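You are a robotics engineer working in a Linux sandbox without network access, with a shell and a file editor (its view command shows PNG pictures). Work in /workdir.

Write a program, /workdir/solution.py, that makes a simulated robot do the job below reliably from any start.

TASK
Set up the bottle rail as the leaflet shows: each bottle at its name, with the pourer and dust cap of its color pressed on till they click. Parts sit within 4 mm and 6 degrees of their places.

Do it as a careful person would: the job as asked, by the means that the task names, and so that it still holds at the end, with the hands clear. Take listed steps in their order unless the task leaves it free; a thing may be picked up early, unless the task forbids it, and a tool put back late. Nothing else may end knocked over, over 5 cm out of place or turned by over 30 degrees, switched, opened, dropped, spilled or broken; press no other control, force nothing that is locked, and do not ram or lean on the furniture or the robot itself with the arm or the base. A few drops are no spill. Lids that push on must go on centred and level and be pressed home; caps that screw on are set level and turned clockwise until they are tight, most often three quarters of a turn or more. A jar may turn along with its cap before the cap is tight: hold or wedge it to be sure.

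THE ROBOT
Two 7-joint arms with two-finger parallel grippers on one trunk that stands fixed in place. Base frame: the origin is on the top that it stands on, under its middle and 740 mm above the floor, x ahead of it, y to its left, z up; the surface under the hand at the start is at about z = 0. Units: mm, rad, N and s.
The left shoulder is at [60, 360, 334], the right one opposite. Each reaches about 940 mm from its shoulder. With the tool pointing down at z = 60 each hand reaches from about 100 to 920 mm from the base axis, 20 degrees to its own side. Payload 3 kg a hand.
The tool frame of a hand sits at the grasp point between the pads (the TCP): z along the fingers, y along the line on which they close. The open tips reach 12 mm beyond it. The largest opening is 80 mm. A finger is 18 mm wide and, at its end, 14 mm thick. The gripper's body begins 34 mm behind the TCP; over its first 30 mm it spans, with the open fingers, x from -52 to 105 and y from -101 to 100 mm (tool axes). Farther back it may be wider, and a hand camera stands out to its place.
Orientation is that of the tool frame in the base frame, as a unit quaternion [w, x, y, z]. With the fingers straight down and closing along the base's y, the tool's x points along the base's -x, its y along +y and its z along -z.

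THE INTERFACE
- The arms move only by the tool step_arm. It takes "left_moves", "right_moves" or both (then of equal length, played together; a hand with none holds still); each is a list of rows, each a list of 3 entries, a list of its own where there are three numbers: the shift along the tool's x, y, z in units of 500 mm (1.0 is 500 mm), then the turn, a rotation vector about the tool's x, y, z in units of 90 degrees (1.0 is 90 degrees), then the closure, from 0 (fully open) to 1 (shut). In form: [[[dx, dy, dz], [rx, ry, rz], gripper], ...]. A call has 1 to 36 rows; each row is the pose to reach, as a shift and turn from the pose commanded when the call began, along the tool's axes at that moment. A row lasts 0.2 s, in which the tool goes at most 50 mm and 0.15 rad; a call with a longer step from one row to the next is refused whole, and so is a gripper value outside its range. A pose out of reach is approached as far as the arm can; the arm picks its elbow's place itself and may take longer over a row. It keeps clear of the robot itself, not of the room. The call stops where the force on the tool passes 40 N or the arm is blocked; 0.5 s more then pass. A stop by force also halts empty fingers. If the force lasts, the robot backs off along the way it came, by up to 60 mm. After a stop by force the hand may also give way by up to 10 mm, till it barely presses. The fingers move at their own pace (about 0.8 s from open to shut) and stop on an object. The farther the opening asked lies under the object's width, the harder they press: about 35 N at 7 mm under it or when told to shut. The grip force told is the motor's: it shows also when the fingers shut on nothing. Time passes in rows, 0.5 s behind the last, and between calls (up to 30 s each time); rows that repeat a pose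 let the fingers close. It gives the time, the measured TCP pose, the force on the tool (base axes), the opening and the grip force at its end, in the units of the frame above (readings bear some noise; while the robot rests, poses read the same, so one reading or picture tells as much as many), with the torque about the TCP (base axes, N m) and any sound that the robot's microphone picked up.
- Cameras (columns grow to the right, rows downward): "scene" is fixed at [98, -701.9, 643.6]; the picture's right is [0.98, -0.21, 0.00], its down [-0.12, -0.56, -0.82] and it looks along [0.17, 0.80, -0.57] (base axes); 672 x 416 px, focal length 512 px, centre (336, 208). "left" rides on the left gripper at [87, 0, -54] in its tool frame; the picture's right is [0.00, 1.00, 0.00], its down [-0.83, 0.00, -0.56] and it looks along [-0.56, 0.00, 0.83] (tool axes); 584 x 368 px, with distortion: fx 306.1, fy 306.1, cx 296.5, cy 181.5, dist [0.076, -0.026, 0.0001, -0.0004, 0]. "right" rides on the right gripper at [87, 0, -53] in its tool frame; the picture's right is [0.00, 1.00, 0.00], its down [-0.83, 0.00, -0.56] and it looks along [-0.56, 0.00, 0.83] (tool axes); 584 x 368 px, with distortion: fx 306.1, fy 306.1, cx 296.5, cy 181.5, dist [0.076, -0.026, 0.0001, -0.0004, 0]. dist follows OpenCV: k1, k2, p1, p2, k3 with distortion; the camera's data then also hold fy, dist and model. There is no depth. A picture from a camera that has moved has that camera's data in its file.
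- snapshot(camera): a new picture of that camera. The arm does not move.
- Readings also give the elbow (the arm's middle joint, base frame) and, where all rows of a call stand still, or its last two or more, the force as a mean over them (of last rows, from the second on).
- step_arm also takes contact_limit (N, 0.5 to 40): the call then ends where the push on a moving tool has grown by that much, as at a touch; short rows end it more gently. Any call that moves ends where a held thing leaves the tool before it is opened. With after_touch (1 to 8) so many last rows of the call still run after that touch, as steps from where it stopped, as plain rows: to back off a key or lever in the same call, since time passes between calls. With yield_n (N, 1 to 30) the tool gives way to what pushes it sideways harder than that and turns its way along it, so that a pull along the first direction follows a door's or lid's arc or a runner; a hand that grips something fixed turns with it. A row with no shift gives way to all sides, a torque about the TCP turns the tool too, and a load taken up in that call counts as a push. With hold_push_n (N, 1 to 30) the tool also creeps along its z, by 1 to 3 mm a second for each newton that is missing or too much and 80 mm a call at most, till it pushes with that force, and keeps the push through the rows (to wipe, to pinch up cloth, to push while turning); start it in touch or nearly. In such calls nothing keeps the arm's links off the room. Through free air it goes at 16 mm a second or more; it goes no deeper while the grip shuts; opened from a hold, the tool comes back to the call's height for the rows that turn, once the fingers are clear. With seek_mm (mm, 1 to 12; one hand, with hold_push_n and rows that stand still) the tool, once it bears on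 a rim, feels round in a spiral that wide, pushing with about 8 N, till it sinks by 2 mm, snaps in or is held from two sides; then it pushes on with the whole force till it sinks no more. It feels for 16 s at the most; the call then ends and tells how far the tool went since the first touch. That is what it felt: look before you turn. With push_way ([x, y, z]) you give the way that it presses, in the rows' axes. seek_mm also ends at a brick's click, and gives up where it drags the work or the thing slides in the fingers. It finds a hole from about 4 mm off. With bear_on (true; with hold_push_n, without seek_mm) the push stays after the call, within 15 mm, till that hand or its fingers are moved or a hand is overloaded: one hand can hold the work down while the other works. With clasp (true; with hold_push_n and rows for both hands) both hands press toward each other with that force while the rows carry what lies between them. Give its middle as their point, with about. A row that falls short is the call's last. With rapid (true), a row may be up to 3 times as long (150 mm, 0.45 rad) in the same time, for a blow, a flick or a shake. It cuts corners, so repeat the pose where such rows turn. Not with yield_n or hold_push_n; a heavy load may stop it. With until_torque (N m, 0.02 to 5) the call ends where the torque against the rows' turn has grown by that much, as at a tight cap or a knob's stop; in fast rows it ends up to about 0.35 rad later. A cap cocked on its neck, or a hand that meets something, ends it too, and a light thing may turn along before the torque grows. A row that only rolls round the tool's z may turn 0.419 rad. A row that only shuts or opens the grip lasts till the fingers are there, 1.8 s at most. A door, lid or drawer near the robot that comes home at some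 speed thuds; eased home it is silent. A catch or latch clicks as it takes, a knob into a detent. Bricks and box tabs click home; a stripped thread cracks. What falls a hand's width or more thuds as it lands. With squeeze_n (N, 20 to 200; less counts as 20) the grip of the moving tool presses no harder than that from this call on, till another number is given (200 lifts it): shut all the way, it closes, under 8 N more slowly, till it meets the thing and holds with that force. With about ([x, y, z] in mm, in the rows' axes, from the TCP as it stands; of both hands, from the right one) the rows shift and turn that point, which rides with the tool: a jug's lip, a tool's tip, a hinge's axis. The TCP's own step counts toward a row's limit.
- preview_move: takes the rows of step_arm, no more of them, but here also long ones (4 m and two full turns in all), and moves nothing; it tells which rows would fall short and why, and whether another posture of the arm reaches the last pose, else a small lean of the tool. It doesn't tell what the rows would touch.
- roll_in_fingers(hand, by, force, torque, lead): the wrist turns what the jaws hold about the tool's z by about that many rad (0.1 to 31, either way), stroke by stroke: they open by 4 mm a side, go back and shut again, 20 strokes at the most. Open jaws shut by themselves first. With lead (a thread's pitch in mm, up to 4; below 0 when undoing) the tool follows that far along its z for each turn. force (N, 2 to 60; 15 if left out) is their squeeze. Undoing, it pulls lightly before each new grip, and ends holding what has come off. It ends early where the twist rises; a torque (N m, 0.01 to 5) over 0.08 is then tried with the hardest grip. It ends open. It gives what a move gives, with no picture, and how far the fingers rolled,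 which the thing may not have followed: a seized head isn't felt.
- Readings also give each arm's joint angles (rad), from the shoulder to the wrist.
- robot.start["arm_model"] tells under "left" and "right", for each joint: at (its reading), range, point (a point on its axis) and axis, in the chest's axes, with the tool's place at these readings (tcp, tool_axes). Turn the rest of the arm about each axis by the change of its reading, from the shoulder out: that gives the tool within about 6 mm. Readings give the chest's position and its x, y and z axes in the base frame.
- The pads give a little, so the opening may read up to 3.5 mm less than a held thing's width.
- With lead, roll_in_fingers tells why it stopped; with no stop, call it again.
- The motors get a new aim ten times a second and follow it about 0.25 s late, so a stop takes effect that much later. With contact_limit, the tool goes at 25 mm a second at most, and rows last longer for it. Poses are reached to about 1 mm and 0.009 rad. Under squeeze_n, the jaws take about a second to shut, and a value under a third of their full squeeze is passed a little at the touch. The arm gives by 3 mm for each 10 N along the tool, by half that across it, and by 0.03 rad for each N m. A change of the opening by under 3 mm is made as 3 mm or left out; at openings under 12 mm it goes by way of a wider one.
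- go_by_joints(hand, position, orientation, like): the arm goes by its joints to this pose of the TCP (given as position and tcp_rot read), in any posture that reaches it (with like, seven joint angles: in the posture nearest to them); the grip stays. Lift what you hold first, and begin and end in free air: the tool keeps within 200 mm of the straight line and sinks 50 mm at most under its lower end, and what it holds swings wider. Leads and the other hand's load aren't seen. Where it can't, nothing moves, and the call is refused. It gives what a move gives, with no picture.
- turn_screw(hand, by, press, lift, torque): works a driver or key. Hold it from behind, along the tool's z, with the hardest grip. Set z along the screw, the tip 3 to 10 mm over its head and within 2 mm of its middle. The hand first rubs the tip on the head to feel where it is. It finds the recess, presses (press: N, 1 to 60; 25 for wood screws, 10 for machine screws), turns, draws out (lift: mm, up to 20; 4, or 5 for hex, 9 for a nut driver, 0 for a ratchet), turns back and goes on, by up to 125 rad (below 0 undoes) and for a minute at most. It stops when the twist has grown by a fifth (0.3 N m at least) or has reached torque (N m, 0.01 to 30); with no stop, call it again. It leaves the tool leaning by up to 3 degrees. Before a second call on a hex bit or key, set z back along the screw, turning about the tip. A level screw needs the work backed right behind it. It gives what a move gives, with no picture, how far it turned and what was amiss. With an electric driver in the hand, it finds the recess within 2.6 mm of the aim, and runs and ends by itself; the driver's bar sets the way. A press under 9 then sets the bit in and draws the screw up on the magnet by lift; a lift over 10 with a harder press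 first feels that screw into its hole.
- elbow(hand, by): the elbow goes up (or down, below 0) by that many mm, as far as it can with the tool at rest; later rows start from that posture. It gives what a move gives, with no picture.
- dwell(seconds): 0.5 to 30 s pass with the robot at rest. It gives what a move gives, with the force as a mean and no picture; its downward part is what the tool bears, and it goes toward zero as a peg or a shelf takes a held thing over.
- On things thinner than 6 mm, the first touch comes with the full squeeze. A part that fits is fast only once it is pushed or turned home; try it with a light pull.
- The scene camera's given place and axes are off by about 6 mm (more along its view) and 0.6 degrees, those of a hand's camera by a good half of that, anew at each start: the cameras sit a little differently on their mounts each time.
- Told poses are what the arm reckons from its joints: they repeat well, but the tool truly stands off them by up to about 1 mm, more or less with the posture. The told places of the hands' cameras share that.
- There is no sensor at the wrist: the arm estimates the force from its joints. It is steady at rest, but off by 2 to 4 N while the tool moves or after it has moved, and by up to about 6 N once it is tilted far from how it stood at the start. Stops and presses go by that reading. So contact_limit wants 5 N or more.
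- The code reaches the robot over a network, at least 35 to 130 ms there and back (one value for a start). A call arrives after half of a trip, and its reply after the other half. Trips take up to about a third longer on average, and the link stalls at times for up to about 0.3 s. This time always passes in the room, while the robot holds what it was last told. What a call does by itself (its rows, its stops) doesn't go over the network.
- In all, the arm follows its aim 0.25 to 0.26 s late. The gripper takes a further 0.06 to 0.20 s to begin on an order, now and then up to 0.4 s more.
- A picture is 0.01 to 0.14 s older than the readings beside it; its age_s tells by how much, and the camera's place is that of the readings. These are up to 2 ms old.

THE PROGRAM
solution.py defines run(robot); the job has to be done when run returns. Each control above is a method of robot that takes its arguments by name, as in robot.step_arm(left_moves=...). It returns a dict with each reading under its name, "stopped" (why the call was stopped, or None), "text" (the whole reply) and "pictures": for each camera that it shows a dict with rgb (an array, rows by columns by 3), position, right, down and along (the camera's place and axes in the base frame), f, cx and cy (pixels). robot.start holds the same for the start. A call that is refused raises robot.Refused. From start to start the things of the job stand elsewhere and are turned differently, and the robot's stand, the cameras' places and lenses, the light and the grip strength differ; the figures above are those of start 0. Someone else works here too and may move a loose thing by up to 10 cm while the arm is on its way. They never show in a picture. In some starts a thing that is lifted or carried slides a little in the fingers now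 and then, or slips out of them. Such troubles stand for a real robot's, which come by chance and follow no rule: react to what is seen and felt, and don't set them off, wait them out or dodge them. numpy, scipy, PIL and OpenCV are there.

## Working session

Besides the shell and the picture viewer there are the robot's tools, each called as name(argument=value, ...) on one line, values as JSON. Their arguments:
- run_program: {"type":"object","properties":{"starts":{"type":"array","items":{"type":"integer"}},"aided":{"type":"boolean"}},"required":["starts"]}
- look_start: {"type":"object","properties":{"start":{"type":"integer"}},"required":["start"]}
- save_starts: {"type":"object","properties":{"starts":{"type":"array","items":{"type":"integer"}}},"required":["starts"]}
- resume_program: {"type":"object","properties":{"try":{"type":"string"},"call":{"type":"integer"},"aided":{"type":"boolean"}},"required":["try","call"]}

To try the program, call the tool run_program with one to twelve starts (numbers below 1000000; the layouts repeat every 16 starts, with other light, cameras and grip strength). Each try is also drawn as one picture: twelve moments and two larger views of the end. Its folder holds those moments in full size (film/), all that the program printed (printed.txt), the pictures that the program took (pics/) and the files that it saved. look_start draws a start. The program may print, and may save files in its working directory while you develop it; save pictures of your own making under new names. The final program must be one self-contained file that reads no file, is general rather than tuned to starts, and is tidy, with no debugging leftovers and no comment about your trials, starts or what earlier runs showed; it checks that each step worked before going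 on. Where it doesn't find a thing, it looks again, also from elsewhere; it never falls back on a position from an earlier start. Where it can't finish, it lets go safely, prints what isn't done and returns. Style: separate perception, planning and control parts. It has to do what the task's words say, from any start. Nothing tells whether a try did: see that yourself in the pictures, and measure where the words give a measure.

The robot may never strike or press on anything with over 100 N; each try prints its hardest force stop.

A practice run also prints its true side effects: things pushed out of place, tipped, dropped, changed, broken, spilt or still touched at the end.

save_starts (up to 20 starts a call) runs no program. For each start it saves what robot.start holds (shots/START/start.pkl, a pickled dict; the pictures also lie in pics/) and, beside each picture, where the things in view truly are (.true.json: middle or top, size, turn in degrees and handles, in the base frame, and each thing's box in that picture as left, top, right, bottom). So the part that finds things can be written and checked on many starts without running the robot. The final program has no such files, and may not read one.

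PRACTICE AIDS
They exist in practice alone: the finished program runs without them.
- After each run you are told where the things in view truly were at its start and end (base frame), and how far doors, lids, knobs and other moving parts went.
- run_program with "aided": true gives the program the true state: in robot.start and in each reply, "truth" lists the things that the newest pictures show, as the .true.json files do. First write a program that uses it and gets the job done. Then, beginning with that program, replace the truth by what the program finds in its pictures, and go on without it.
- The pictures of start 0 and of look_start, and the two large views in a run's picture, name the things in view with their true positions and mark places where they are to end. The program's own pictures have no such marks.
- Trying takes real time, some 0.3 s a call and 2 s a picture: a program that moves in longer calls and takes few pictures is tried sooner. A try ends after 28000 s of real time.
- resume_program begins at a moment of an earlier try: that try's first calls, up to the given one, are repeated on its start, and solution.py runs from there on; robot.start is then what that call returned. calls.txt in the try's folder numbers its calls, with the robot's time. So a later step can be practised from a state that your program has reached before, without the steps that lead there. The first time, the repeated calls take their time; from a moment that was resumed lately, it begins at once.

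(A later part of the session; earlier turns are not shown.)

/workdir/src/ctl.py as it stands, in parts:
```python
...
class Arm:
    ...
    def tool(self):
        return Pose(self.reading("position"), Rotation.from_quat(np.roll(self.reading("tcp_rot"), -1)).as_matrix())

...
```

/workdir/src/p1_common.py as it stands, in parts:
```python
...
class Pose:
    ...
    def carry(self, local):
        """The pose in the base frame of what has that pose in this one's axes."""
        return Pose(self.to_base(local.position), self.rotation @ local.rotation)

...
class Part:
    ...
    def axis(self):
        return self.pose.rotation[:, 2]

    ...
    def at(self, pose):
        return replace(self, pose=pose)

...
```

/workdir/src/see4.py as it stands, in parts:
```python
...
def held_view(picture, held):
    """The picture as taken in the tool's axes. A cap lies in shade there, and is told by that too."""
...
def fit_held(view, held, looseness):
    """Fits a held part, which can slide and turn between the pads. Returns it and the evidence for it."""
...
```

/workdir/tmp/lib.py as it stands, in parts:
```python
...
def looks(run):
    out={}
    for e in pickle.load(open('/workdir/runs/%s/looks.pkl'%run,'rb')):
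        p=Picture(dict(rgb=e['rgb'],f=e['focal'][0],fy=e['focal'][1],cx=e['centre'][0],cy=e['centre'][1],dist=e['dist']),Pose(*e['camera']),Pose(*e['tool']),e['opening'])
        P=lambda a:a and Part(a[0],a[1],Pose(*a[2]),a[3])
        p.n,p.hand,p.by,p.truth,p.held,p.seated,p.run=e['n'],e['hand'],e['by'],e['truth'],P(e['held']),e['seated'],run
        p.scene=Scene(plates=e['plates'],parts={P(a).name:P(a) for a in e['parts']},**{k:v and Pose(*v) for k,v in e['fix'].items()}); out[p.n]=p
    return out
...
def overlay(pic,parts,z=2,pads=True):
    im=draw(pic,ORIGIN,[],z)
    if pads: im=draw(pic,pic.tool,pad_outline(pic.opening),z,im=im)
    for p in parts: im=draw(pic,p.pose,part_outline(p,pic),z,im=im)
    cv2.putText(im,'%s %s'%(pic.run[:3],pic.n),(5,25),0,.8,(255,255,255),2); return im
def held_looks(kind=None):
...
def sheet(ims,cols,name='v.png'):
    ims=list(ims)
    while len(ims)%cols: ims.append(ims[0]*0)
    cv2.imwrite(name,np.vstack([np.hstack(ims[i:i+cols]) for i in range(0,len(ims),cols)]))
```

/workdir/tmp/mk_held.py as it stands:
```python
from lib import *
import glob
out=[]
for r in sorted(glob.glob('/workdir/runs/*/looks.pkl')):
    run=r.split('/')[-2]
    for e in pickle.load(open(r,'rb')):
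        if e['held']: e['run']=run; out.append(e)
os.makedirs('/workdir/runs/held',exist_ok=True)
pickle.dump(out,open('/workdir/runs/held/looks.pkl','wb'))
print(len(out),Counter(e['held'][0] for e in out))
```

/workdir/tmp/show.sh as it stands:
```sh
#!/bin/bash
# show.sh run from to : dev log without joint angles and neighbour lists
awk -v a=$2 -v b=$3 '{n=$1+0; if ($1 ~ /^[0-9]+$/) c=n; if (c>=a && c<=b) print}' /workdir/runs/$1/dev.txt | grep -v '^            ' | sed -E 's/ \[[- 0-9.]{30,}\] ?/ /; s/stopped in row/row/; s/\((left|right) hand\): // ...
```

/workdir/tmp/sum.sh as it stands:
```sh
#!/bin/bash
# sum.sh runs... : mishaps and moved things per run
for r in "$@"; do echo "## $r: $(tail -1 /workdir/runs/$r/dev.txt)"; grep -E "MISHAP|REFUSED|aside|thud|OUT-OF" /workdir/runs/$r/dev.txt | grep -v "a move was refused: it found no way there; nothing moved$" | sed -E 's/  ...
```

run_program(starts=[52,53,54,55,58,59], aided=true)

```text
start 52: the program ran to its end; ended at 771 s after 459 calls; force stops 0; side effects: none; picture: runs/022_start52/film.png
truly, at the start (base frame, mm): bottle rail middle [316.0, 69.0, 25.0], turned 164.0 degrees; small light rum bottle middle [213.0, 424.0, 78.0], turned 83.0 degrees; small gold rum bottle middle [381.0, 268.0, 78.0], turned -7.0 degrees; small dark rum bottle middle [191.0, 275.0, 78.0], turned 51.0 degrees; small lime juice bottle middle [464.0, 400.0, 78.0], turned 144.0 degrees; blue pourer middle [495.0, -230.0, 42.0], turned -66.0 degrees; blue dust cap middle [267.0, -294.0, 8.0], turned 1.0 degrees; yellow pourer middle [347.0, -133.0, 19.0], turned 99.0 degrees; red pourer middle [292.0, -353.0, 19.0], turned -177.0 degrees; red dust cap middle [266.0, -159.0, 8.0], turned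 173.0 degrees; green pourer middle [475.0, -184.0, 42.0], turned -66.0 degrees; green dust cap middle [241.0, -235.0, 8.0], turned 12.0 degrees; leaflet middle [631.0, 203.0, 133.0], turned -89.0 degrees; drying block middle [485.0, -207.0, 14.0], turned -66.0 degrees
truly, at the end (base frame, mm): bottle rail middle [316.0, 69.0, 25.0], turned 164.0 degrees; small light rum bottle middle [422.0, 38.0, 86.0], turned 33.0 degrees; small gold rum bottle middle [352.0, 59.0, 86.0], turned 2.0 degrees; small dark rum bottle middle [282.0, 79.0, 86.0], turned 141.0 degrees; small lime juice bottle middle [208.0, 98.0, 86.0], turned -94.0 degrees; blue pourer middle [422.0, 38.0, 177.0], turned -36.0 degrees; blue dust cap middle [422.0, 38.0, 199.0], turned -49.0 degrees; yellow pourer middle [352.0, 59.0, 177.0], turned 61.0 degrees; yellow dust cap middle [352.0, 59.0, 199.0], turned -123.0 degrees; red pourer middle [282.0, 79.0, 177.0], turned 58.0 degrees; red dust cap middle [282.0, 79.0, 199.0], turned -78.0 degrees; green pourer middle [208.0, 98.0, 177.0], turned -25.0 degrees; green dust cap middle [208.0, 98.0, 199.0], turned 103.0 degrees
The yellow bottle is in place.
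The green bottle is in place.
The blue bottle is in place.
The red bottle is in place.
The blue pourer is in place.
The green pourer is in place.
The red pourer is in place.
The yellow pourer is in place.
The blue cap is in place.
Trying again: the green cap has moved.
The red cap is in place.
The green cap is in place.
The yellow cap is in place.
The bottle rail is set up.

start 53: the program ran to its end; ended at 852 s after 491 calls; force stops 0; side effects: none; picture: runs/022_start53/film.png
truly, at the start (base frame, mm): bottle rail middle [315.0, 67.0, 25.0], turned 26.0 degrees; small light rum bottle middle [207.0, 328.0, 78.0], turned 69.0 degrees; small gold rum bottle middle [396.0, 226.0, 78.0], turned -23.0 degrees; small dark rum bottle middle [343.0, 378.0, 78.0], turned 157.0 degrees; small lime juice bottle middle [440.0, 315.0, 78.0], turned 166.0 degrees; blue pourer middle [334.0, -305.0, 19.0], turned 79.0 degrees; blue dust cap middle [254.0, -375.0, 8.0], turned -35.0 degrees; yellow pourer middle [354.0, -86.0, 19.0], turned 72.0 degrees; yellow dust cap middle [163.0, -110.0, 8.0], turned 167.0 degrees; red pourer middle [473.0, -318.0, 19.0], turned -72.0 degrees; red dust cap middle [261.0, -99.0, 8.0], turned 114.0 degrees; green pourer middle [385.0, -225.0, 42.0], turned -90.0 degrees; green dust cap middle [224.0, -299.0, 8.0], turned -33.0 degrees; drying block middle [385.0, -250.0, 14.0], turned -90.0 degrees; leaflet middle [661.0, 37.0, 133.0], turned -91.0 degrees
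truly, at the end (base frame, mm): bottle rail middle [315.0, 67.0, 25.0], turned 26.0 degrees; small light rum bottle middle [215.0, 20.0, 86.0], turned -1.0 degrees; small gold rum bottle middle [281.0, 50.0, 86.0], turned -45.0 degrees; small dark rum bottle middle [349.0, 83.0, 86.0], turned -135.0 degrees; small lime juice bottle middle [416.0, 113.0, 86.0], turned -175.0 degrees; blue pourer middle [215.0, 20.0, 177.0], turned -79.0 degrees; blue dust cap middle [215.0, 20.0, 199.0], turned -72.0 degrees; yellow pourer middle [281.0, 50.0, 177.0], turned -68.0 degrees; yellow dust cap middle [281.0, 50.0, 199.0], turned 98.0 degrees; red pourer middle [349.0, 83.0, 177.0], turned -50.0 degrees; red dust cap middle [349.0, 83.0, 199.0], turned 8.0 degrees; green pourer middle [416.0, 113.0, 177.0], turned -61.0 degrees; green dust cap middle [416.0, 113.0, 199.0], turned -36.0 degrees
The yellow bottle is in place.
The red bottle is in place.
The green bottle is in place.
The blue bottle is in place.
Trying again: the red pourer slipped out of the fingers.
The green pourer is in place.
The yellow pourer is in place.
The red pourer is in place.
The blue pourer is in place.
The blue cap is in place.
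The green cap is in place.
Trying again: the red cap has moved.
The red cap is in place.
Trying again: the yellow cap slipped out of the fingers.
The yellow cap is in place.
The bottle rail is set up.

start 54: the program ran to its end; ended at 771 s after 443 calls; force stops 0; side effects: none; picture: runs/022_start54/film.png
truly, at the start (base frame, mm): bottle rail middle [256.0, 135.0, 25.0], turned -28.0 degrees; small light rum bottle middle [202.0, 533.0, 78.0], turned -82.0 degrees; small gold rum bottle middle [376.0, 350.0, 78.0], turned -30.0 degrees; small dark rum bottle middle [218.0, 363.0, 78.0], turned -67.0 degrees; small lime juice bottle middle [456.0, 553.0, 78.0], turned 45.0 degrees; blue pourer middle [416.0, -163.0, 42.0], turned -89.0 degrees; blue dust cap middle [188.0, -267.0, 8.0], turned -15.0 degrees; yellow pourer middle [413.0, -63.0, 42.0], turned -89.0 degrees; yellow dust cap middle [296.0, -5.0, 8.0], turned -76.0 degrees; red pourer middle [595.0, -160.0, 19.0], turned 47.0 degrees; red dust cap middle [295.0, -66.0, 8.0], turned -11.0 degrees; green pourer middle [414.0, -113.0, 42.0], turned -89.0 degrees; green dust cap middle [268.0, -181.0, 8.0], turned 144.0 degrees; leaflet middle [600.0, 137.0, 133.0], turned -80.0 degrees; drying block middle [415.0, -138.0, 14.0], turned -89.0 degrees
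truly, at the end (base frame, mm): small gold rum bottle middle [223.0, 154.0, 86.0], turned -52.0 degrees; small dark rum bottle middle [288.0, 118.0, 86.0], turned 141.0 degrees; small lime juice bottle middle [354.0, 82.0, 86.0], turned -11.0 degrees; blue dust cap middle [158.0, 186.0, 199.0], turned -126.0 degrees; yellow pourer middle [223.0, 154.0, 177.0], turned -57.0 degrees; yellow dust cap middle [223.0, 154.0, 199.0], turned -88.0 degrees; red pourer middle [288.0, 118.0, 177.0], turned -179.0 degrees; red dust cap middle [288.0, 118.0, 199.0], turned 28.0 degrees; green pourer middle [354.0, 82.0, 177.0], turned -42.0 degrees; green dust cap middle [354.0, 82.0, 199.0], turned -61.0 degrees
The yellow bottle is in place.
The green bottle is in place.
The red bottle is in place.
The blue bottle is in place.
The yellow pourer is in place.
The green pourer is in place.
The blue pourer is in place.
The red pourer is in place.
The green cap is in place.
The yellow cap is in place.
Trying again: the left arm stopped short.
The blue cap is in place.
The red cap is in place.
The bottle rail is set up.

start 55: the program ran to its end; ended at 839 s after 475 calls; force stops 0; side effects: none; picture: runs/022_start55/film.png
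truly, at the start (base frame, mm): bottle rail middle [280.0, 112.0, 25.0], turned 0.0 degrees; small light rum bottle middle [357.0, 304.0, 78.0], turned -89.0 degrees; small gold rum bottle middle [564.0, 287.0, 78.0], turned -40.0 degrees; small dark rum bottle middle [195.0, 232.0, 78.0], turned -146.0 degrees; small lime juice bottle middle [319.0, 448.0, 78.0], turned -90.0 degrees; blue pourer middle [385.0, -225.0, 42.0], turned -90.0 degrees; blue dust cap middle [308.0, -213.0, 8.0], turned 20.0 degrees; yellow pourer middle [407.0, -11.0, 19.0], turned 6.0 degrees; yellow dust cap middle [197.0, -117.0, 8.0], turned -10.0 degrees; red pourer middle [234.0, -346.0, 19.0], turned -176.0 degrees; red dust cap middle [254.0, -7.0, 8.0], turned 53.0 degrees; green pourer middle [385.0, -175.0, 42.0], turned -90.0 degrees; leaflet middle [578.0, -18.0, 133.0], turned -83.0 degrees; drying block middle [385.0, -200.0, 14.0], turned -90.0 degrees
truly, at the end (base frame, mm): bottle rail middle [280.0, 112.0, 25.0], turned 0.0 degrees; small gold rum bottle middle [243.0, 110.0, 86.0], turned 166.0 degrees; small dark rum bottle middle [318.0, 114.0, 86.0], turned -165.0 degrees; small lime juice bottle middle [389.0, 114.0, 86.0], turned -120.0 degrees; yellow pourer middle [243.0, 110.0, 177.0], turned -116.0 degrees; yellow dust cap middle [243.0, 110.0, 199.0], turned -112.0 degrees; red pourer middle [318.0, 114.0, 177.0], turned -110.0 degrees; red dust cap middle [318.0, 114.0, 199.0], turned -147.0 degrees; green pourer middle [389.0, 114.0, 177.0], turned -56.0 degrees; green dust cap middle [389.0, 114.0, 199.0], turned -107.0 degrees
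The blue bottle is in place.
The red bottle is in place.
The green bottle is in place.
Trying again: the yellow bottle slipped out of the fingers.
The yellow bottle is in place.
The blue pourer is in place.
The green pourer is in place.
The red pourer is in place.
The yellow pourer is in place.
The yellow cap is in place.
The blue cap is in place.
The green cap is in place.
The red cap is in place.
The bottle rail is set up.

start 58: the program ran to its end; ended at 675 s after 415 calls; force stops 0; side effects: none; picture: runs/022_start58/film.png
truly, at the start (base frame, mm): bottle rail middle [309.0, 84.0, 25.0], turned 171.0 degrees; small light rum bottle middle [209.0, 387.0, 78.0], turned -45.0 degrees; small gold rum bottle middle [334.0, 245.0, 78.0], turned 25.0 degrees; small dark rum bottle middle [404.0, 386.0, 78.0], turned 102.0 degrees; small lime juice bottle middle [433.0, 489.0, 78.0], turned 33.0 degrees; blue pourer middle [390.0, -190.0, 42.0], turned -76.0 degrees; blue dust cap middle [105.0, -176.0, 8.0], turned 11.0 degrees; yellow pourer middle [366.0, -93.0, 42.0], turned -76.0 degrees; yellow dust cap middle [191.0, -197.0, 8.0], turned 79.0 degrees; red pourer middle [304.0, -325.0, 19.0], turned -120.0 degrees; red dust cap middle [200.0, -86.0, 8.0], turned 15.0 degrees; green pourer middle [378.0, -142.0, 42.0], turned -76.0 degrees; green dust cap middle [245.0, -132.0, 8.0], turned 136.0 degrees; leaflet middle [624.0, 79.0, 133.0], turned -82.0 degrees; drying block middle [384.0, -166.0, 14.0], turned -76.0 degrees
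truly, at the end (base frame, mm): bottle rail middle [309.0, 84.0, 25.0], turned 171.0 degrees; small light rum bottle middle [420.0, 69.0, 86.0], turned -115.0 degrees; small gold rum bottle middle [345.0, 78.0, 86.0], turned 16.0 degrees; small dark rum bottle middle [273.0, 89.0, 86.0], turned 102.0 degrees; small lime juice bottle middle [199.0, 102.0, 86.0], turned -36.0 degrees; blue pourer middle [420.0, 69.0, 177.0], turned -77.0 degrees; blue dust cap middle [420.0, 69.0, 199.0], turned 66.0 degrees; yellow pourer middle [345.0, 78.0, 177.0], turned -30.0 degrees; yellow dust cap middle [345.0, 78.0, 199.0], turned -123.0 degrees; red pourer middle [273.0, 89.0, 177.0], turned -143.0 degrees; red dust cap middle [273.0, 89.0, 199.0], turned -85.0 degrees; green pourer middle [199.0, 102.0, 177.0], turned -19.0 degrees; green dust cap middle [199.0, 102.0, 199.0], turned -95.0 degrees
The yellow bottle is in place.
The red bottle is in place.
The green bottle is in place.
The blue bottle is in place.
The blue pourer is in place.
The yellow pourer is in place.
The green pourer is in place.
The red pourer is in place.
The red cap is in place.
The yellow cap is in place.
The blue cap is in place.
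The green cap is in place.
The bottle rail is set up.

start 59: the program ran to its end; ended at 968 s after 540 calls; force stops 0; side effects: none; picture: runs/022_start59/film.png
truly, at the start (base frame, mm): bottle rail middle [263.0, 128.0, 25.0], turned 135.0 degrees; small light rum bottle middle [179.0, 441.0, 78.0], turned 123.0 degrees; small gold rum bottle middle [467.0, 440.0, 78.0], turned -160.0 degrees; small dark rum bottle middle [427.0, 355.0, 78.0], turned 8.0 degrees; small lime juice bottle middle [337.0, 455.0, 78.0], turned -78.0 degrees; blue pourer middle [397.0, -246.0, 42.0], turned -89.0 degrees; blue dust cap middle [304.0, -318.0, 8.0], turned -74.0 degrees; yellow pourer middle [385.0, -79.0, 19.0], turned -43.0 degrees; yellow dust cap middle [89.0, -90.0, 8.0], turned -58.0 degrees; red pourer middle [398.0, -296.0, 42.0], turned -89.0 degrees; red dust cap middle [201.0, -68.0, 8.0], turned 42.0 degrees; green pourer middle [397.0, -196.0, 42.0], turned -89.0 degrees; green dust cap middle [259.0, -204.0, 8.0], turned -172.0 degrees; leaflet middle [594.0, 79.0, 133.0], turned -107.0 degrees; drying block middle [397.0, -221.0, 14.0], turned -89.0 degrees
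truly, at the end (base frame, mm): bottle rail middle [263.0, 128.0, 25.0], turned 135.0 degrees; small light rum bottle middle [342.0, 48.0, 86.0], turned 103.0 degrees; small gold rum bottle middle [289.0, 101.0, 86.0], turned -69.0 degrees; small dark rum bottle middle [238.0, 156.0, 86.0], turned 17.0 degrees; small lime juice bottle middle [185.0, 204.0, 86.0], turned -28.0 degrees; blue pourer middle [342.0, 48.0, 177.0], turned -30.0 degrees; blue dust cap middle [343.0, 48.0, 200.0], turned 28.0 degrees; yellow pourer middle [289.0, 101.0, 177.0], turned 66.0 degrees; yellow dust cap middle [289.0, 101.0, 199.0], turned 63.0 degrees; red pourer middle [238.0, 156.0, 177.0], turned -48.0 degrees; red dust cap middle [238.0, 156.0, 199.0], turned 64.0 degrees; green pourer middle [185.0, 204.0, 177.0], turned -110.0 degrees; green dust cap middle [185.0, 204.0, 199.0], turned 51.0 degrees
The red bottle is in place.
The yellow bottle is in place.
The green bottle is in place.
The blue bottle is in place.
The red pourer is in place.
The blue pourer is in place.
The green pourer is in place.
Trying again: the yellow pourer is not seen well in the fingers.
Trying again: the yellow pourer is not seen well in the fingers.
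Trying again: the yellow pourer cannot be put on as it is held.
Trying again: the yellow pourer lies otherwise than planned.
The yellow pourer is in place.
The red cap is in place.
Trying again: the blue cap lies otherwise than planned.
The blue cap is in place.
Trying again: the yellow cap is not seen well in the fingers.
Trying again: the yellow cap lies otherwise than planned.
The green cap is in place.
The yellow cap is in place.
The bottle rail is set up.
```

```bash
cd /workdir; tmp/sum.sh 022_start52 022_start53 022_start54 022_start55 022_start58 022_start59; grep -E "measure_held yellow (pourer|cap)|take_hold|choose.*yellow|MISHAP" runs/022_start59/dev.txt | tail -42 | cut -c1-170
```

```text
## 022_start52: 456  771 real 1244 cpu 190
214  363   REFUSED go_by_joints right  [467.3964205241492, -286.8783545236813, 260.67328173364837] [1.7000939475397912, 0.01933089
215  367   REFUSED go_by_joints right  [467.3964205241492, -286.8783545236813, 260.67328173364837] [1.7000939475397912, 0.01933089
250  427   REFUSED go_by_joints left  [386.7516895679363, -43.34533785017089, 414.54569109695035] [-1.4133466222186306, 0.46104646
319  545 MISHAP the green cap has moved
==== choose left yellow cap [ 86. -97.   8.] aside az 270 lean 12 h 16 open 53 cost 2.3 cpu 6
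410  691 plan_move_aside [ 313. -245.    8.]
## 022_start53: 489  852 real 1430 cpu 247
156  280 MISHAP the red pourer slipped out of the fingers
305  552   REFUSED go_by_joints right  [220.07329159195484, 13.664595648750748, 298.16347066071114] [1.4297466525827947, -0.467937
369  638 MISHAP the red cap has moved
==== choose left yellow cap [ 164. -110.    8.] aside az 210 lean 0 h 16 open 51 cost 2.3 cpu 21
428  739 plan_move_aside [323. 278.   8.]
431  769 MISHAP the yellow cap slipped out of the fingers
431  769   REFUSED go_by_joints left  [550.1229433430001, 294.59398739391156, 243.89682812515161] [0.8657317180104468, -0.17619642
435  777   st l 1  [353.9, 237.9, 349.8] F [-0.2, 3.8, 0.3] w 79.5 0.1  HEARD thud, thud
## 022_start54: 442  771 real 1316 cpu 232
101  226   REFUSED go_by_joints left  [287.76412400082404, 118.9522376095978, 296.00550162531533] [-0.2566829543256663, 0.58180415
358  644 MISHAP the left arm stopped short
## 022_start55: 475  839 real 1338 cpu 220
130  235 MISHAP the yellow bottle slipped out of the fingers
==== choose right yellow pourer [414. -10.  17.] aside az 150 lean -20 h 38 open 62 cost 3.4 cpu 6
271  475 plan_move_aside [364. 307.  17.]
==== choose left red cap [254.  -7.   8.] aside az 180 lean -35 h 16 open 35 cost 0.9 cpu 5
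428  733 plan_move_aside [295. 308.   8.]
## 022_start58: 415  675 real 1175 cpu 187
## 022_start59: 540  968 real 1576 cpu 263
262  491 MISHAP the yellow pourer is not seen well in the fingers
282  530 MISHAP the yellow pourer is not seen well in the fingers
304  570 MISHAP the yellow pourer cannot be put on as it is held
314  596 MISHAP the yellow pourer lies otherwise than planned
390  716 MISHAP the blue cap lies otherwise than planned
452  821 MISHAP the yellow cap is not seen well in the fingers
463  849 MISHAP the yellow cap lies otherwise than planned
131  256 take_hold 0.89 err(depth,lat,z) [ 0.5 -0.2 -0.1] tilt 0/0
166  321 take_hold 0.88 err(depth,lat,z) [ 0.7 -0.6 -0.5] tilt 0/0
195  366 take_hold 0.64 err(depth,lat,z) [ 1.1 -0.3 -0.6] tilt 0/0
225  431 take_hold 0.59 err(depth,lat,z) [ 0.7  0.5 -0.8] tilt 0/0
==== choose right yellow pourer [391. -83.  16.]  az 180 lean 0 h 51 open 29 cost 4.7 cpu 7
256  481 take_hold 0.84 err(depth,lat,z) [-0.1 -0.2  0.5] tilt 67/70
262  491 measure_held yellow pourer 0.00 shift [0. 0. 0.] turn 0.0 err(depth,lat,z) [-0.4 -0.   1.1] tilt 0/3
262  491 MISHAP the yellow pourer is not seen well in the fingers
==== choose right yellow pourer [391. -81.  17.]  az 180 lean -15 h 51 open 29 cost 4.9 cpu 8
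276  520 take_hold 0.89 err(depth,lat,z) [-0.2 -0.3  1.2] tilt 67/70
282  530 measure_held yellow pourer 0.00 shift [0. 0. 0.] turn 0.0 err(depth,lat,z) [-1.6  0.6  0.6] tilt 0/3
282  530 MISHAP the yellow pourer is not seen well in the fingers
==== choose right yellow pourer [391. -81.  18.]  az 180 lean 0 h 30 open 34 cost 5.2 cpu 7
298  561 take_hold 0.90 err(depth,lat,z) [-1.2 -0.3  1.8] tilt 66/70
304  570 measure_held yellow pourer 0.70 shift [ 3.8  0.2 10.5] turn 17.7 err(depth,lat,z) [-1.4  0.4  0.1] tilt 17/4
304  570 MISHAP the yellow pourer cannot be put on as it is held
==== choose right yellow pourer [ 574. -289.   17.]  az 0 lean 0 h 30 open 49 cost 1.6 cpu 4
314  596 MISHAP the yellow pourer lies otherwise than planned
==== choose right yellow pourer [ 571. -280.   15.]  az 0 lean -15 h 30 open 49 cost 1.6 cpu 4
323  610 take_hold 0.82 err(depth,lat,z) [0.4 0.2 0.4] tilt 93/92
329  621 measure_held yellow pourer 0.69 shift [-0.2  0.   0.6] turn 0.6 err(depth,lat,z) [ 0.4 -0.3  0.7] tilt 0/1
332  626 measure_held yellow pourer 0.68 shift [-0.2 -0.   0.2] turn 0.4 err(depth,lat,z) [ 0.7 -0.   0.6] tilt 1/1
335  630 measure_held yellow pourer 0.71 shift [-0.1 -0.   0.5] turn 6.8 err(depth,lat,z) [-3.3 -0.2  0.5] tilt 7/1
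338  633 measure_held yellow pourer 0.68 shift [ 0.1 -0.   0. ] turn 0.1 err(depth,lat,z) [-3.  -0.3  1. ] tilt 0/7
361  669 take_hold 0.88 err(depth,lat,z) [ 0.4  0.2 -0.3] tilt 94/94 yaw 42/42
390  716 MISHAP the blue cap lies otherwise than planned
401  738 take_hold 0.80 err(depth,lat,z) [0.6 0.2 0.1] tilt 94/94 yaw -75/-74
==== choose left yellow cap [ 87. -87.   8.]  az 180 lean 15 h 19 open 36 cost 3.3 cpu 6
439  802 take_hold 0.89 err(depth,lat,z) [ 1.1 -0.5  0.2] tilt 95/94 yaw -57/-58
446  814 measure_held yellow cap 0.50 shift [-8.4 -0.1  4.8] turn 19.1 err(depth,lat,z) [ -1.4   0.6 -10.4] tilt 19/0
449  818 measure_held yellow cap 0.41 shift [-0.9  0.2 -1.6] turn 4.4 err(depth,lat,z) [-5.4  1.1 -9.8] tilt 4/19
452  821 measure_held yellow cap 0.22 shift [-10.6  -0.1  -5.8] turn 26.8 err(depth,lat,z) [ -7.1   1.2 -19.1] tilt 27/14 yaw -140/56
452  821 MISHAP the yellow cap is not seen well in the fingers
==== choose left yellow cap [402. 270.  15.]  az 0 lean 15 h 19 open 36 cost 1.7 cpu 4
463  849 MISHAP the yellow cap lies otherwise than planned
474  868 take_hold 0.81 err(depth,lat,z) [ 0.1  0.2 -0.5] tilt 94/94 yaw -171/-172
==== choose left yellow cap [390. 271.   8.]  az 0 lean -15 h 19 open 36 cost 2.9 cpu 3
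508  916 take_hold 0.77 err(depth,lat,z) [0.2 0.3 0.1] tilt 94/93 yaw -178/99
514  928 measure_held yellow cap 0.88 shift [-0.2 -0.1 -0.1] turn 0.4 err(depth,lat,z) [0.1 0.  0.3] tilt 0/0
517  931 measure_held yellow cap 0.87 shift [-0. -0.  0.] turn 0.1 err(depth,lat,z) [-0.4 -0.5 -0.1] tilt 0/0
520  934 measure_held yellow cap 0.87 shift [ 0.  0. -0.] turn 0.0 err(depth,lat,z) [-0.3  0.4 -0.6] tilt 0/1
524  939 measure_held yellow cap 0.65 shift [-0.6  0.   0.4] turn 1.6 err(depth,lat,z) [0.5 0.  0.7] tilt 2/1
```

```bash
cd /workdir/tmp && cat > v1.py <<'E'
from lib import *
L=looks(sys.argv[1]); ims=[]
for n in map(int,sys.argv[2:]):
    p=L[n]; parts=[p.held.at(p.tool.carry(p.held.pose))] if p.held else []
    ims.append(overlay(p,parts,1,False))
sheet(ims,3)
E
python3 v1.py 022_start59 262 282 304 335 446 452; cd ..; tmp/show.sh 022_start59 436 475 150 | grep -v measure_; tmp/show.sh 022_start54 352 362 200; tmp/show.sh 022_start53 424 440 200;  tmp/show.sh 022_start55 126 140 200
```

```text
438  800   st l 1  [95.1, -98.3, 43.9] F [-2.0, 0.8, -1.9] w 35.7 0.0 
439  802   st l 7 8.0 [90.8, -91.4, 15.2] F [-2.1, 0.1, -0.4] w 35.7 0.1 
439  802 take_hold 0.89 err(depth,lat,z) [ 1.1 -0.5  0.2] tilt 95/94 yaw -57/-58
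440  803   st l 1  [90.7, -91.4, 15.2] F [-2.1, 0.1, -0.3] w 10.6 4.5 
441  806   st l 10  [103.4, -111.8, 257.1] F [-2.4, 1.0, -1.0] w 10.6 5.1 
442  808   gj l [151. -29. 215.] dq 0.60 dt 2.5 off 0.00 
443  810   gj l [187.  -1. 339.] dq 1.05 dt 2.3 off 0.08 
444  813   gj l [295. 106. 298.] dq 1.24 dt 2.7 off 0.04 
447  817   gj l [290. 102. 309.] dq 0.47 dt 3.0 off 0.01 
450  820   st l 2  [290.5, 102.5, 286.5] F [-2.4, -1.0, -0.4] w 10.6 5.0 
452  821 MISHAP the yellow cap is not seen well in the fingers
453  826   gj l [401. 145. 388.] dq 0.28 dt 4.8 off 0.01 
454  828   gj l [390. 270. 317.] dq 0.50 dt 1.5 off 0.01 
455  830   st l 10  [390.1, 270.0, 51.8] F [-1.9, -0.3, -0.1] w 10.6 4.9 
456  832   st l 7 8.0 [390.4, 270.4, 22.0] F [-2.0, -0.6, -0.9] w 10.6 4.5 
457  833   st l 1  [390.4, 270.4, 22.0] F [-2.0, -0.6, -1.0] w 34.6 0.0 
458  836   st l 10  [389.9, 270.0, 317.1] F [-2.0, 0.9, -1.8] w 34.6 0.1 
458  836 
==== choose left yellow cap [402. 270.  15.]  az 0 lean 15 h 19 open 36 cost 1.7 cpu 4
459  845   gj l [424. 270. 258.] dq 3.05 dt 9.2 off 0.04 
460  846   st l 1  [424.0, 270.6, 258.0] F [-3.3, -0.7, -0.2] w 34.6 0.1 
461  848   st l 5  [424.2, 270.7, 107.8] F [-1.8, -0.9, -0.2] w 34.6 0.0 
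463  849   (truth moved) yellow dust cap [286.0, 99.0, 283.0] -> [390.0, 271.0, 8.0] 93
463  849 find_parts 
463  849 MISHAP the yellow cap lies otherwise than planned
463  849 
==== choose left green cap [ 259. -204.    8.]  az 0 lean 0 h 19 open 35 cost 3.3 cpu 6
464  856   gj l [384. 242. 131.] dq 0.15 dt 7.4 off 0.05 
465  858   gj l [ 357. -138.  348.] dq 0.93 dt 2.3 off 0.16 
466  860   gj l [ 255. -205.  210.] dq 0.46 dt 1.6 off 0.00 
467  861   st l 4  [255.8, -204.7, 110.4] F [-1.3, 1.2, -1.3] w 34.6 0.0 
469  863 find_parts 
470  864   st l 2  [256.5, -205.2, 53.5] F [-1.0, -0.5, -1.9] w 34.6 0.1 
473  866   st l 1  [255.8, -204.2, 45.4] F [-0.9, -0.2, -0.5] w 34.6 0.0 
474  868   st l 7 8.0 [256.0, -204.8, 15.6] F [-1.8, -0.2, -0.2] w 34.6 0.1 
474  868 take_hold 0.81 err(depth,lat,z) [ 0.1  0.2 -0.5] tilt 94/94 yaw -171/-172
475  869   st l 1  [255.9, -204.7, 15.6] F [-1.8, -0.3, 0.0] w 12.5 2.5 
352  638   st l 2  [316.0, -70.5, 48.4] F [2.2, 0.9, 1.6] w 35.8 0.1 
355  640   st l 1  [312.9, -69.2, 41.4] F [1.7, 1.2, 1.5] w 35.8 0.0 
356  642   st l 6 8.0 [297.6, -66.7, 15.4] F [1.0, 1.4, 0.9] w 35.8 0.0 
356  642 take_hold 0.84 err(depth,lat,z) [ 0.1  0.2 -0.1] tilt 94/94 yaw -11/-11
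357  644   st l 1  [297.6, -66.6, 15.4] F [1.1, 1.0, 0.9] w 12.5 1.9 
358  644   st l 10  [302.2, -67.0, 22.9] F [1.0, 0.6, -0.7] w 12.3 2.9  STOP row 1 the held thing left the tool; the commanded pose is now the measured one
358  644 MISHAP the left arm stopped short
359  645   st l 1  [302.1, -66.8, 53.0] F [1.1, 0.6, -0.7] w 12.1 2.1 
360  646   st l 1  [286.4, -92.7, 52.8] F [0.9, -0.3, -0.2] w 12.2 1.8 
361  648   gj l [297. -66. 310.] dq 0.53 dt 1.7 off 0.06 
362  650   st l 10  [297.1, -66.2, 45.1] F [1.7, -0.1, 1.0] w 12.6 2.8 
424  734   st l 1  [162.8, -109.2, 15.9] F [0.7, 0.1, 0.0] w 24.8 0.0 
425  735   st l 1  [162.8, -109.2, 15.9] F [0.6, 0.0, 0.1] w 20.7 0.0 
426  736   st l 1  [162.8, -109.1, 15.8] F [0.6, 0.1, -0.1] w 17.0 0.1 
427  737   st l 1  [162.7, -109.1, 15.9] F [0.5, 0.0, 0.5] w 11.5 3.1 
428  739   st l 8  [163.5, -109.3, 210.3] F [0.0, -0.2, -0.6] w 11.5 2.8 
428  739 plan_move_aside [323. 278.   8.]
429  765   gj l [ 355. -168.  392.] dq 0.72 dt 25.3 off 0.13 
430  768   gj l [614. 225. 313.] dq 1.63 dt 2.9 off 0.09 
431  769   gj l [324. 279. 111.] dq 0.45 dt 1.5 off 0.04 
431  769 MISHAP the yellow cap slipped out of the fingers
431  769 MISHAP a move was refused: it found no way there; nothing moved
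431  769   REFUSED go_by_joints left a move was refused: it found no way there; nothing moved [550.1229433430001, 294.59398739391156, 243.89682812515161] [0.8657317180104468, -0.17619642366033278, -0.
432  771   gj l [453. 242. 153.] dq 0.41 dt 1.7 off 0.05 
433  772   gj l [550. 295. 244.] dq 0.40 dt 1.4 off 0.02 
434  775   gj l [354. 238. 350.] dq 1.58 dt 3.1 off 0.01 
435  777   st l 1  [353.9, 237.9, 349.8] F [-0.2, 3.8, 0.3] w 79.5 0.1  HEARD thud, thud
437  778   (truth moved) yellow dust cap [163.0, -110.0, 8.0] -> [385.0, 640.0, 8.0] 93
437  778 find_parts 
438  780   gj l [302. 142. 323.] dq 0.47 dt 1.8 off 0.04 
440  781 find_parts 
127  230   st l 1  [570.5, 291.7, 172.3] F [0.7, 1.6, 0.7] w 48.0 0.1 
128  232   st l 7 8.0 [563.5, 286.8, 143.4] F [-0.5, 1.9, 0.2] w 48.0 0.1 
128  232 take_hold 0.73 err(depth,lat,z) [-0.2 -0.2 -0.5] tilt 0/0
129  233   st l 1  [563.6, 286.7, 143.5] F [0.2, 1.3, 0.3] w 26.4 34.0 
130  235   st l 8  [563.4, 287.2, 235.9] F [0.2, 1.0, -0.3] w 0.0 25.5  STOP row 4 the held thing left the tool; the commanded pose is now the measured one
130  235 MISHAP the yellow bottle slipped out of the fingers
131  237   gj l [573. 321. 351.] dq 0.95 dt 2.2 off 0.01 
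132  238   st l 1  [572.9, 320.7, 350.5] F [-0.2, 2.7, -1.2] w 80.0 0.0 
134  240 find_parts 
134  240 
==== choose left yellow bottle [563. 289.  72.]  az 300 lean 15 h 143 open 48 cost 1.2 cpu 8
135  253   gj l [551. 310. 235.] dq 2.91 dt 13.3 off 0.03 
136  254   st l 1  [551.0, 309.7, 234.7] F [-2.2, 2.2, 1.2] w 48.0 0.0 
137  255   st l 1  [551.0, 309.7, 234.7] F [-2.2, 2.1, 1.2] w 48.0 0.1 
139  256 find_parts 
140  258   st l 2  [558.6, 297.4, 179.6] F [-1.7, 1.2, 0.2] w 48.0 0.0 
```

View /workdir/tmp/v.png

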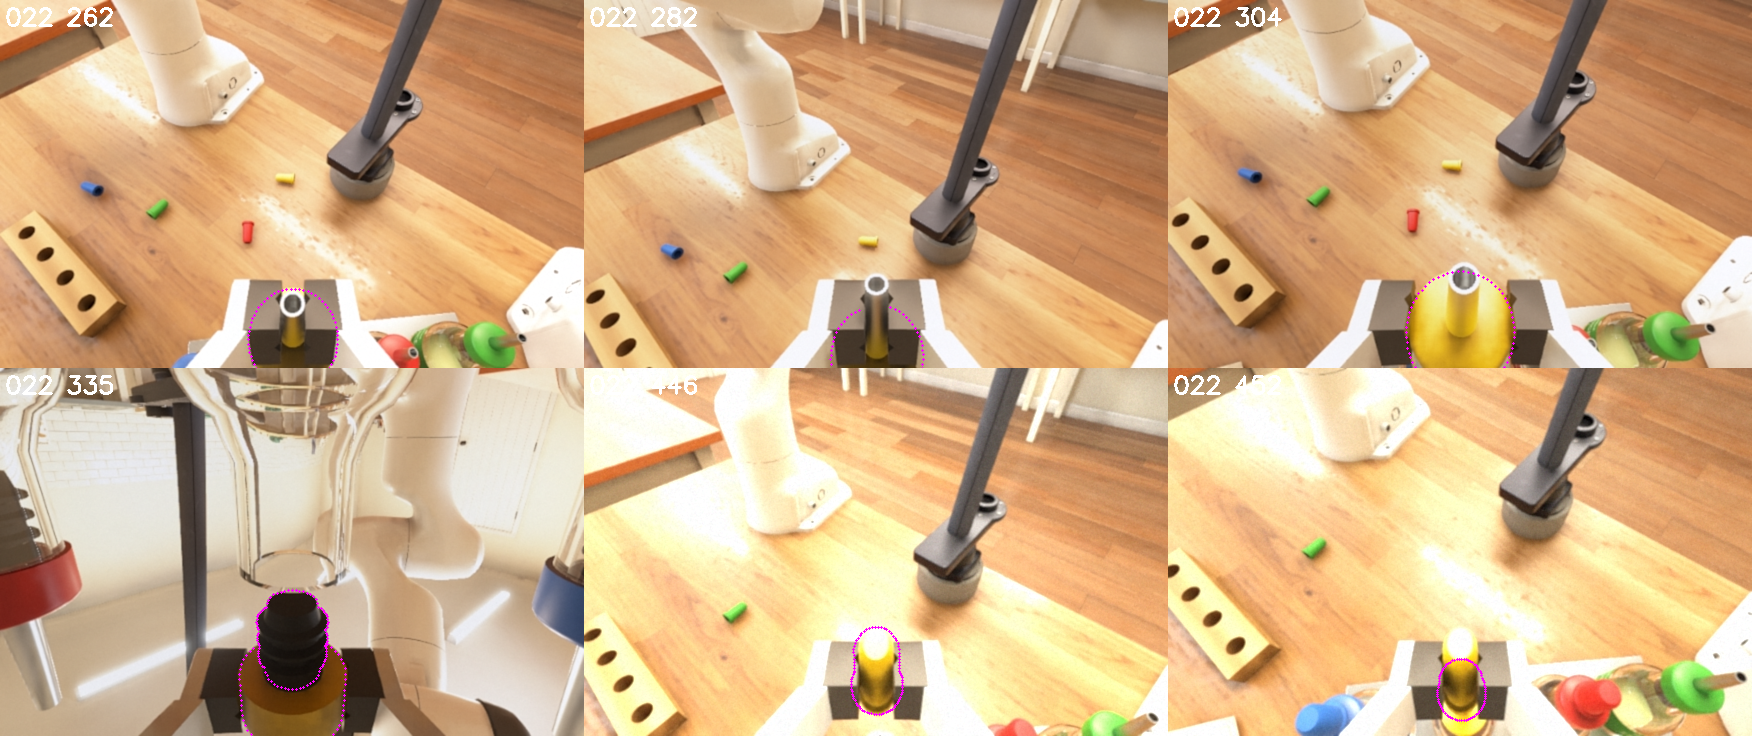

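```bash
cd /workdir && cat > solution.py <<'E'
from PIL import Image
def run(robot):
    p=lambda o:print(o['left_gripper_width'],o['left_grasp_force'],o.get('stopped'),o.get('heard'))
    p(robot.start)
    for i in range(6): p(robot.dwell(seconds=0.5))
    o=robot.snapshot(camera='left'); p(o); print([t for t in o['truth'] if 'yellow dust' in t['name']])
    for w in (9.0,8.0):
        p(robot.step_arm(left_moves=[[[0,0,0],[0,0,0],1-w/80]])); robot.snapshot(camera='left')
E
grep -n "^ *43[01] " runs/022_start53/calls.txt; sed -n 428,438p runs/022_start53/calls.txt; grep -c . runs/022_start53/calls.txt
```

```text
430:430 767.5 s go_by_joints
431:431 769.0 s go_by_joints
428 739.3 s step_arm
429 764.6 s go_by_joints
430 767.5 s go_by_joints
431 769.0 s go_by_joints
432 770.7 s go_by_joints
433 772.1 s go_by_joints
434 775.2 s go_by_joints
435 776.7 s step_arm
436 777.8 s dwell
437 777.9 s snapshot
438 779.6 s go_by_joints
489
```

resume_program(try="022_start53", call=431, aided=true)

```text
start 53: the simulator could not run this start; take another
```

```bash
cd /workdir; ls runs | tail -3; ls runs/023* 2>/dev/null; free -m | head -2
```

```text
022_start59
023_start53
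held
printed.txt
solution.py
               total        used        free      shared  buff/cache   available
Mem:            3984         299        3757          13         102        3684
```

```bash
cd /workdir/tmp && rm -f ../runs/held/looks.pkl && python3 mk_held.py && cat > h5.py <<'E'
from lib import *
rows=defaultdict(list)
for p in held_looks():
    if p.run.startswith(('013','014')) or p.by[-1]=='enter': continue
    h=p.held; sl=np.degrees(np.arctan2(-h.axis[0],-h.axis[2])); v=held_view(p,h); f,ev=fit_held(v,h,1)
    rows[h.kind,int(round(sl/10))*10].append((f.score,ev,p.opening))
    p.__dict__.pop('maps',None)
for k in sorted(rows): r=np.array(rows[k]); print(k,len(r),'score',np.percentile(r[:,0],[0,50]).round(2),'evidence',np.percentile(r[:,1],[0,50]).round(0),'min opening',r[:,2].min())
E
python3 h5.py
```

```text
638 Counter({'cap': 256, 'bottle': 197, 'pourer': 185})
('bottle', -30) 3 score [0.48 0.59] evidence [6. 8.] min opening 26.8
('bottle', -20) 6 score [0.67 0.78] evidence [18. 25.] min opening 26.6
('bottle', -10) 6 score [0.64 0.72] evidence [17. 23.] min opening 26.6
('bottle', 0) 36 score [0.62 0.73] evidence [16. 25.] min opening 26.4
('bottle', 10) 32 score [0.71 0.85] evidence [17. 25.] min opening 26.2
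('bottle', 20) 11 score [0.69 0.77] evidence [16. 21.] min opening 26.4
('bottle', 30) 46 score [0.67 0.83] evidence [16. 25.] min opening 26.2
('bottle', 40) 4 score [0.75 0.79] evidence [17. 19.] min opening 26.1
('bottle', 50) 15 score [0.69 0.82] evidence [13. 20.] min opening 26.1
('bottle', 60) 24 score [0.87 0.92] evidence [17. 19.] min opening 26.2
('bottle', 70) 3 score [0.86 0.86] evidence [17. 17.] min opening 26.5
('bottle', 80) 3 score [0.86 0.97] evidence [17. 21.] min opening 26.4
('cap', -80) 1 score [0.32 0.32] evidence [2. 2.] min opening 10.6
('cap', -70) 1 score [0.18 0.18] evidence [-3. -3.] min opening 10.6
('cap', -60) 1 score [0.29 0.29] evidence [1. 1.] min opening 10.6
('cap', 30) 4 score [0.72 0.83] evidence [14. 17.] min opening 11.1
('cap', 40) 5 score [0.54 0.56] evidence [6. 7.] min opening 13.8
('cap', 50) 18 score [0.2  0.86] evidence [-14.  30.] min opening 10.5
('cap', 60) 80 score [0.13 0.91] evidence [-21.  38.] min opening 10.3
('cap', 80) 63 score [0.75 0.93] evidence [27. 39.] min opening 9.8
('cap', 90) 12 score [0.73 0.9 ] evidence [22. 34.] min opening 12.1
('pourer', -80) 1 score [0. 0.] evidence [-0. -0.] min opening 6.5
('pourer', -70) 5 score [0.   0.66] evidence [ 0. 11.] min opening 6.8
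('pourer', -20) 21 score [0.77 0.86] evidence [23. 30.] min opening 27.9
('pourer', -10) 6 score [0.76 0.86] evidence [23. 30.] min opening 27.9
('pourer', 0) 51 score [0.7  0.83] evidence [22. 33.] min opening 27.7
('pourer', 10) 9 score [0.74 0.8 ] evidence [32. 36.] min opening 27.9
('pourer', 20) 15 score [0.73 0.82] evidence [32. 44.] min opening 28.1
('pourer', 30) 3 score [0.76 0.77] evidence [43. 44.] min opening 28.2
('pourer', 40) 6 score [0.71 0.76] evidence [39. 46.] min opening 28.2
('pourer', 50) 13 score [0.32 0.73] evidence [-9. 43.] min opening 28.5
('pourer', 60) 17 score [0.62 0.82] evidence [29. 52.] min opening 28.5
('pourer', 70) 16 score [0.59 0.69] evidence [27. 33.] min opening 6.4
('pourer', 80) 9 score [0.64 0.7 ] evidence [23. 37.] min opening 27.8
```

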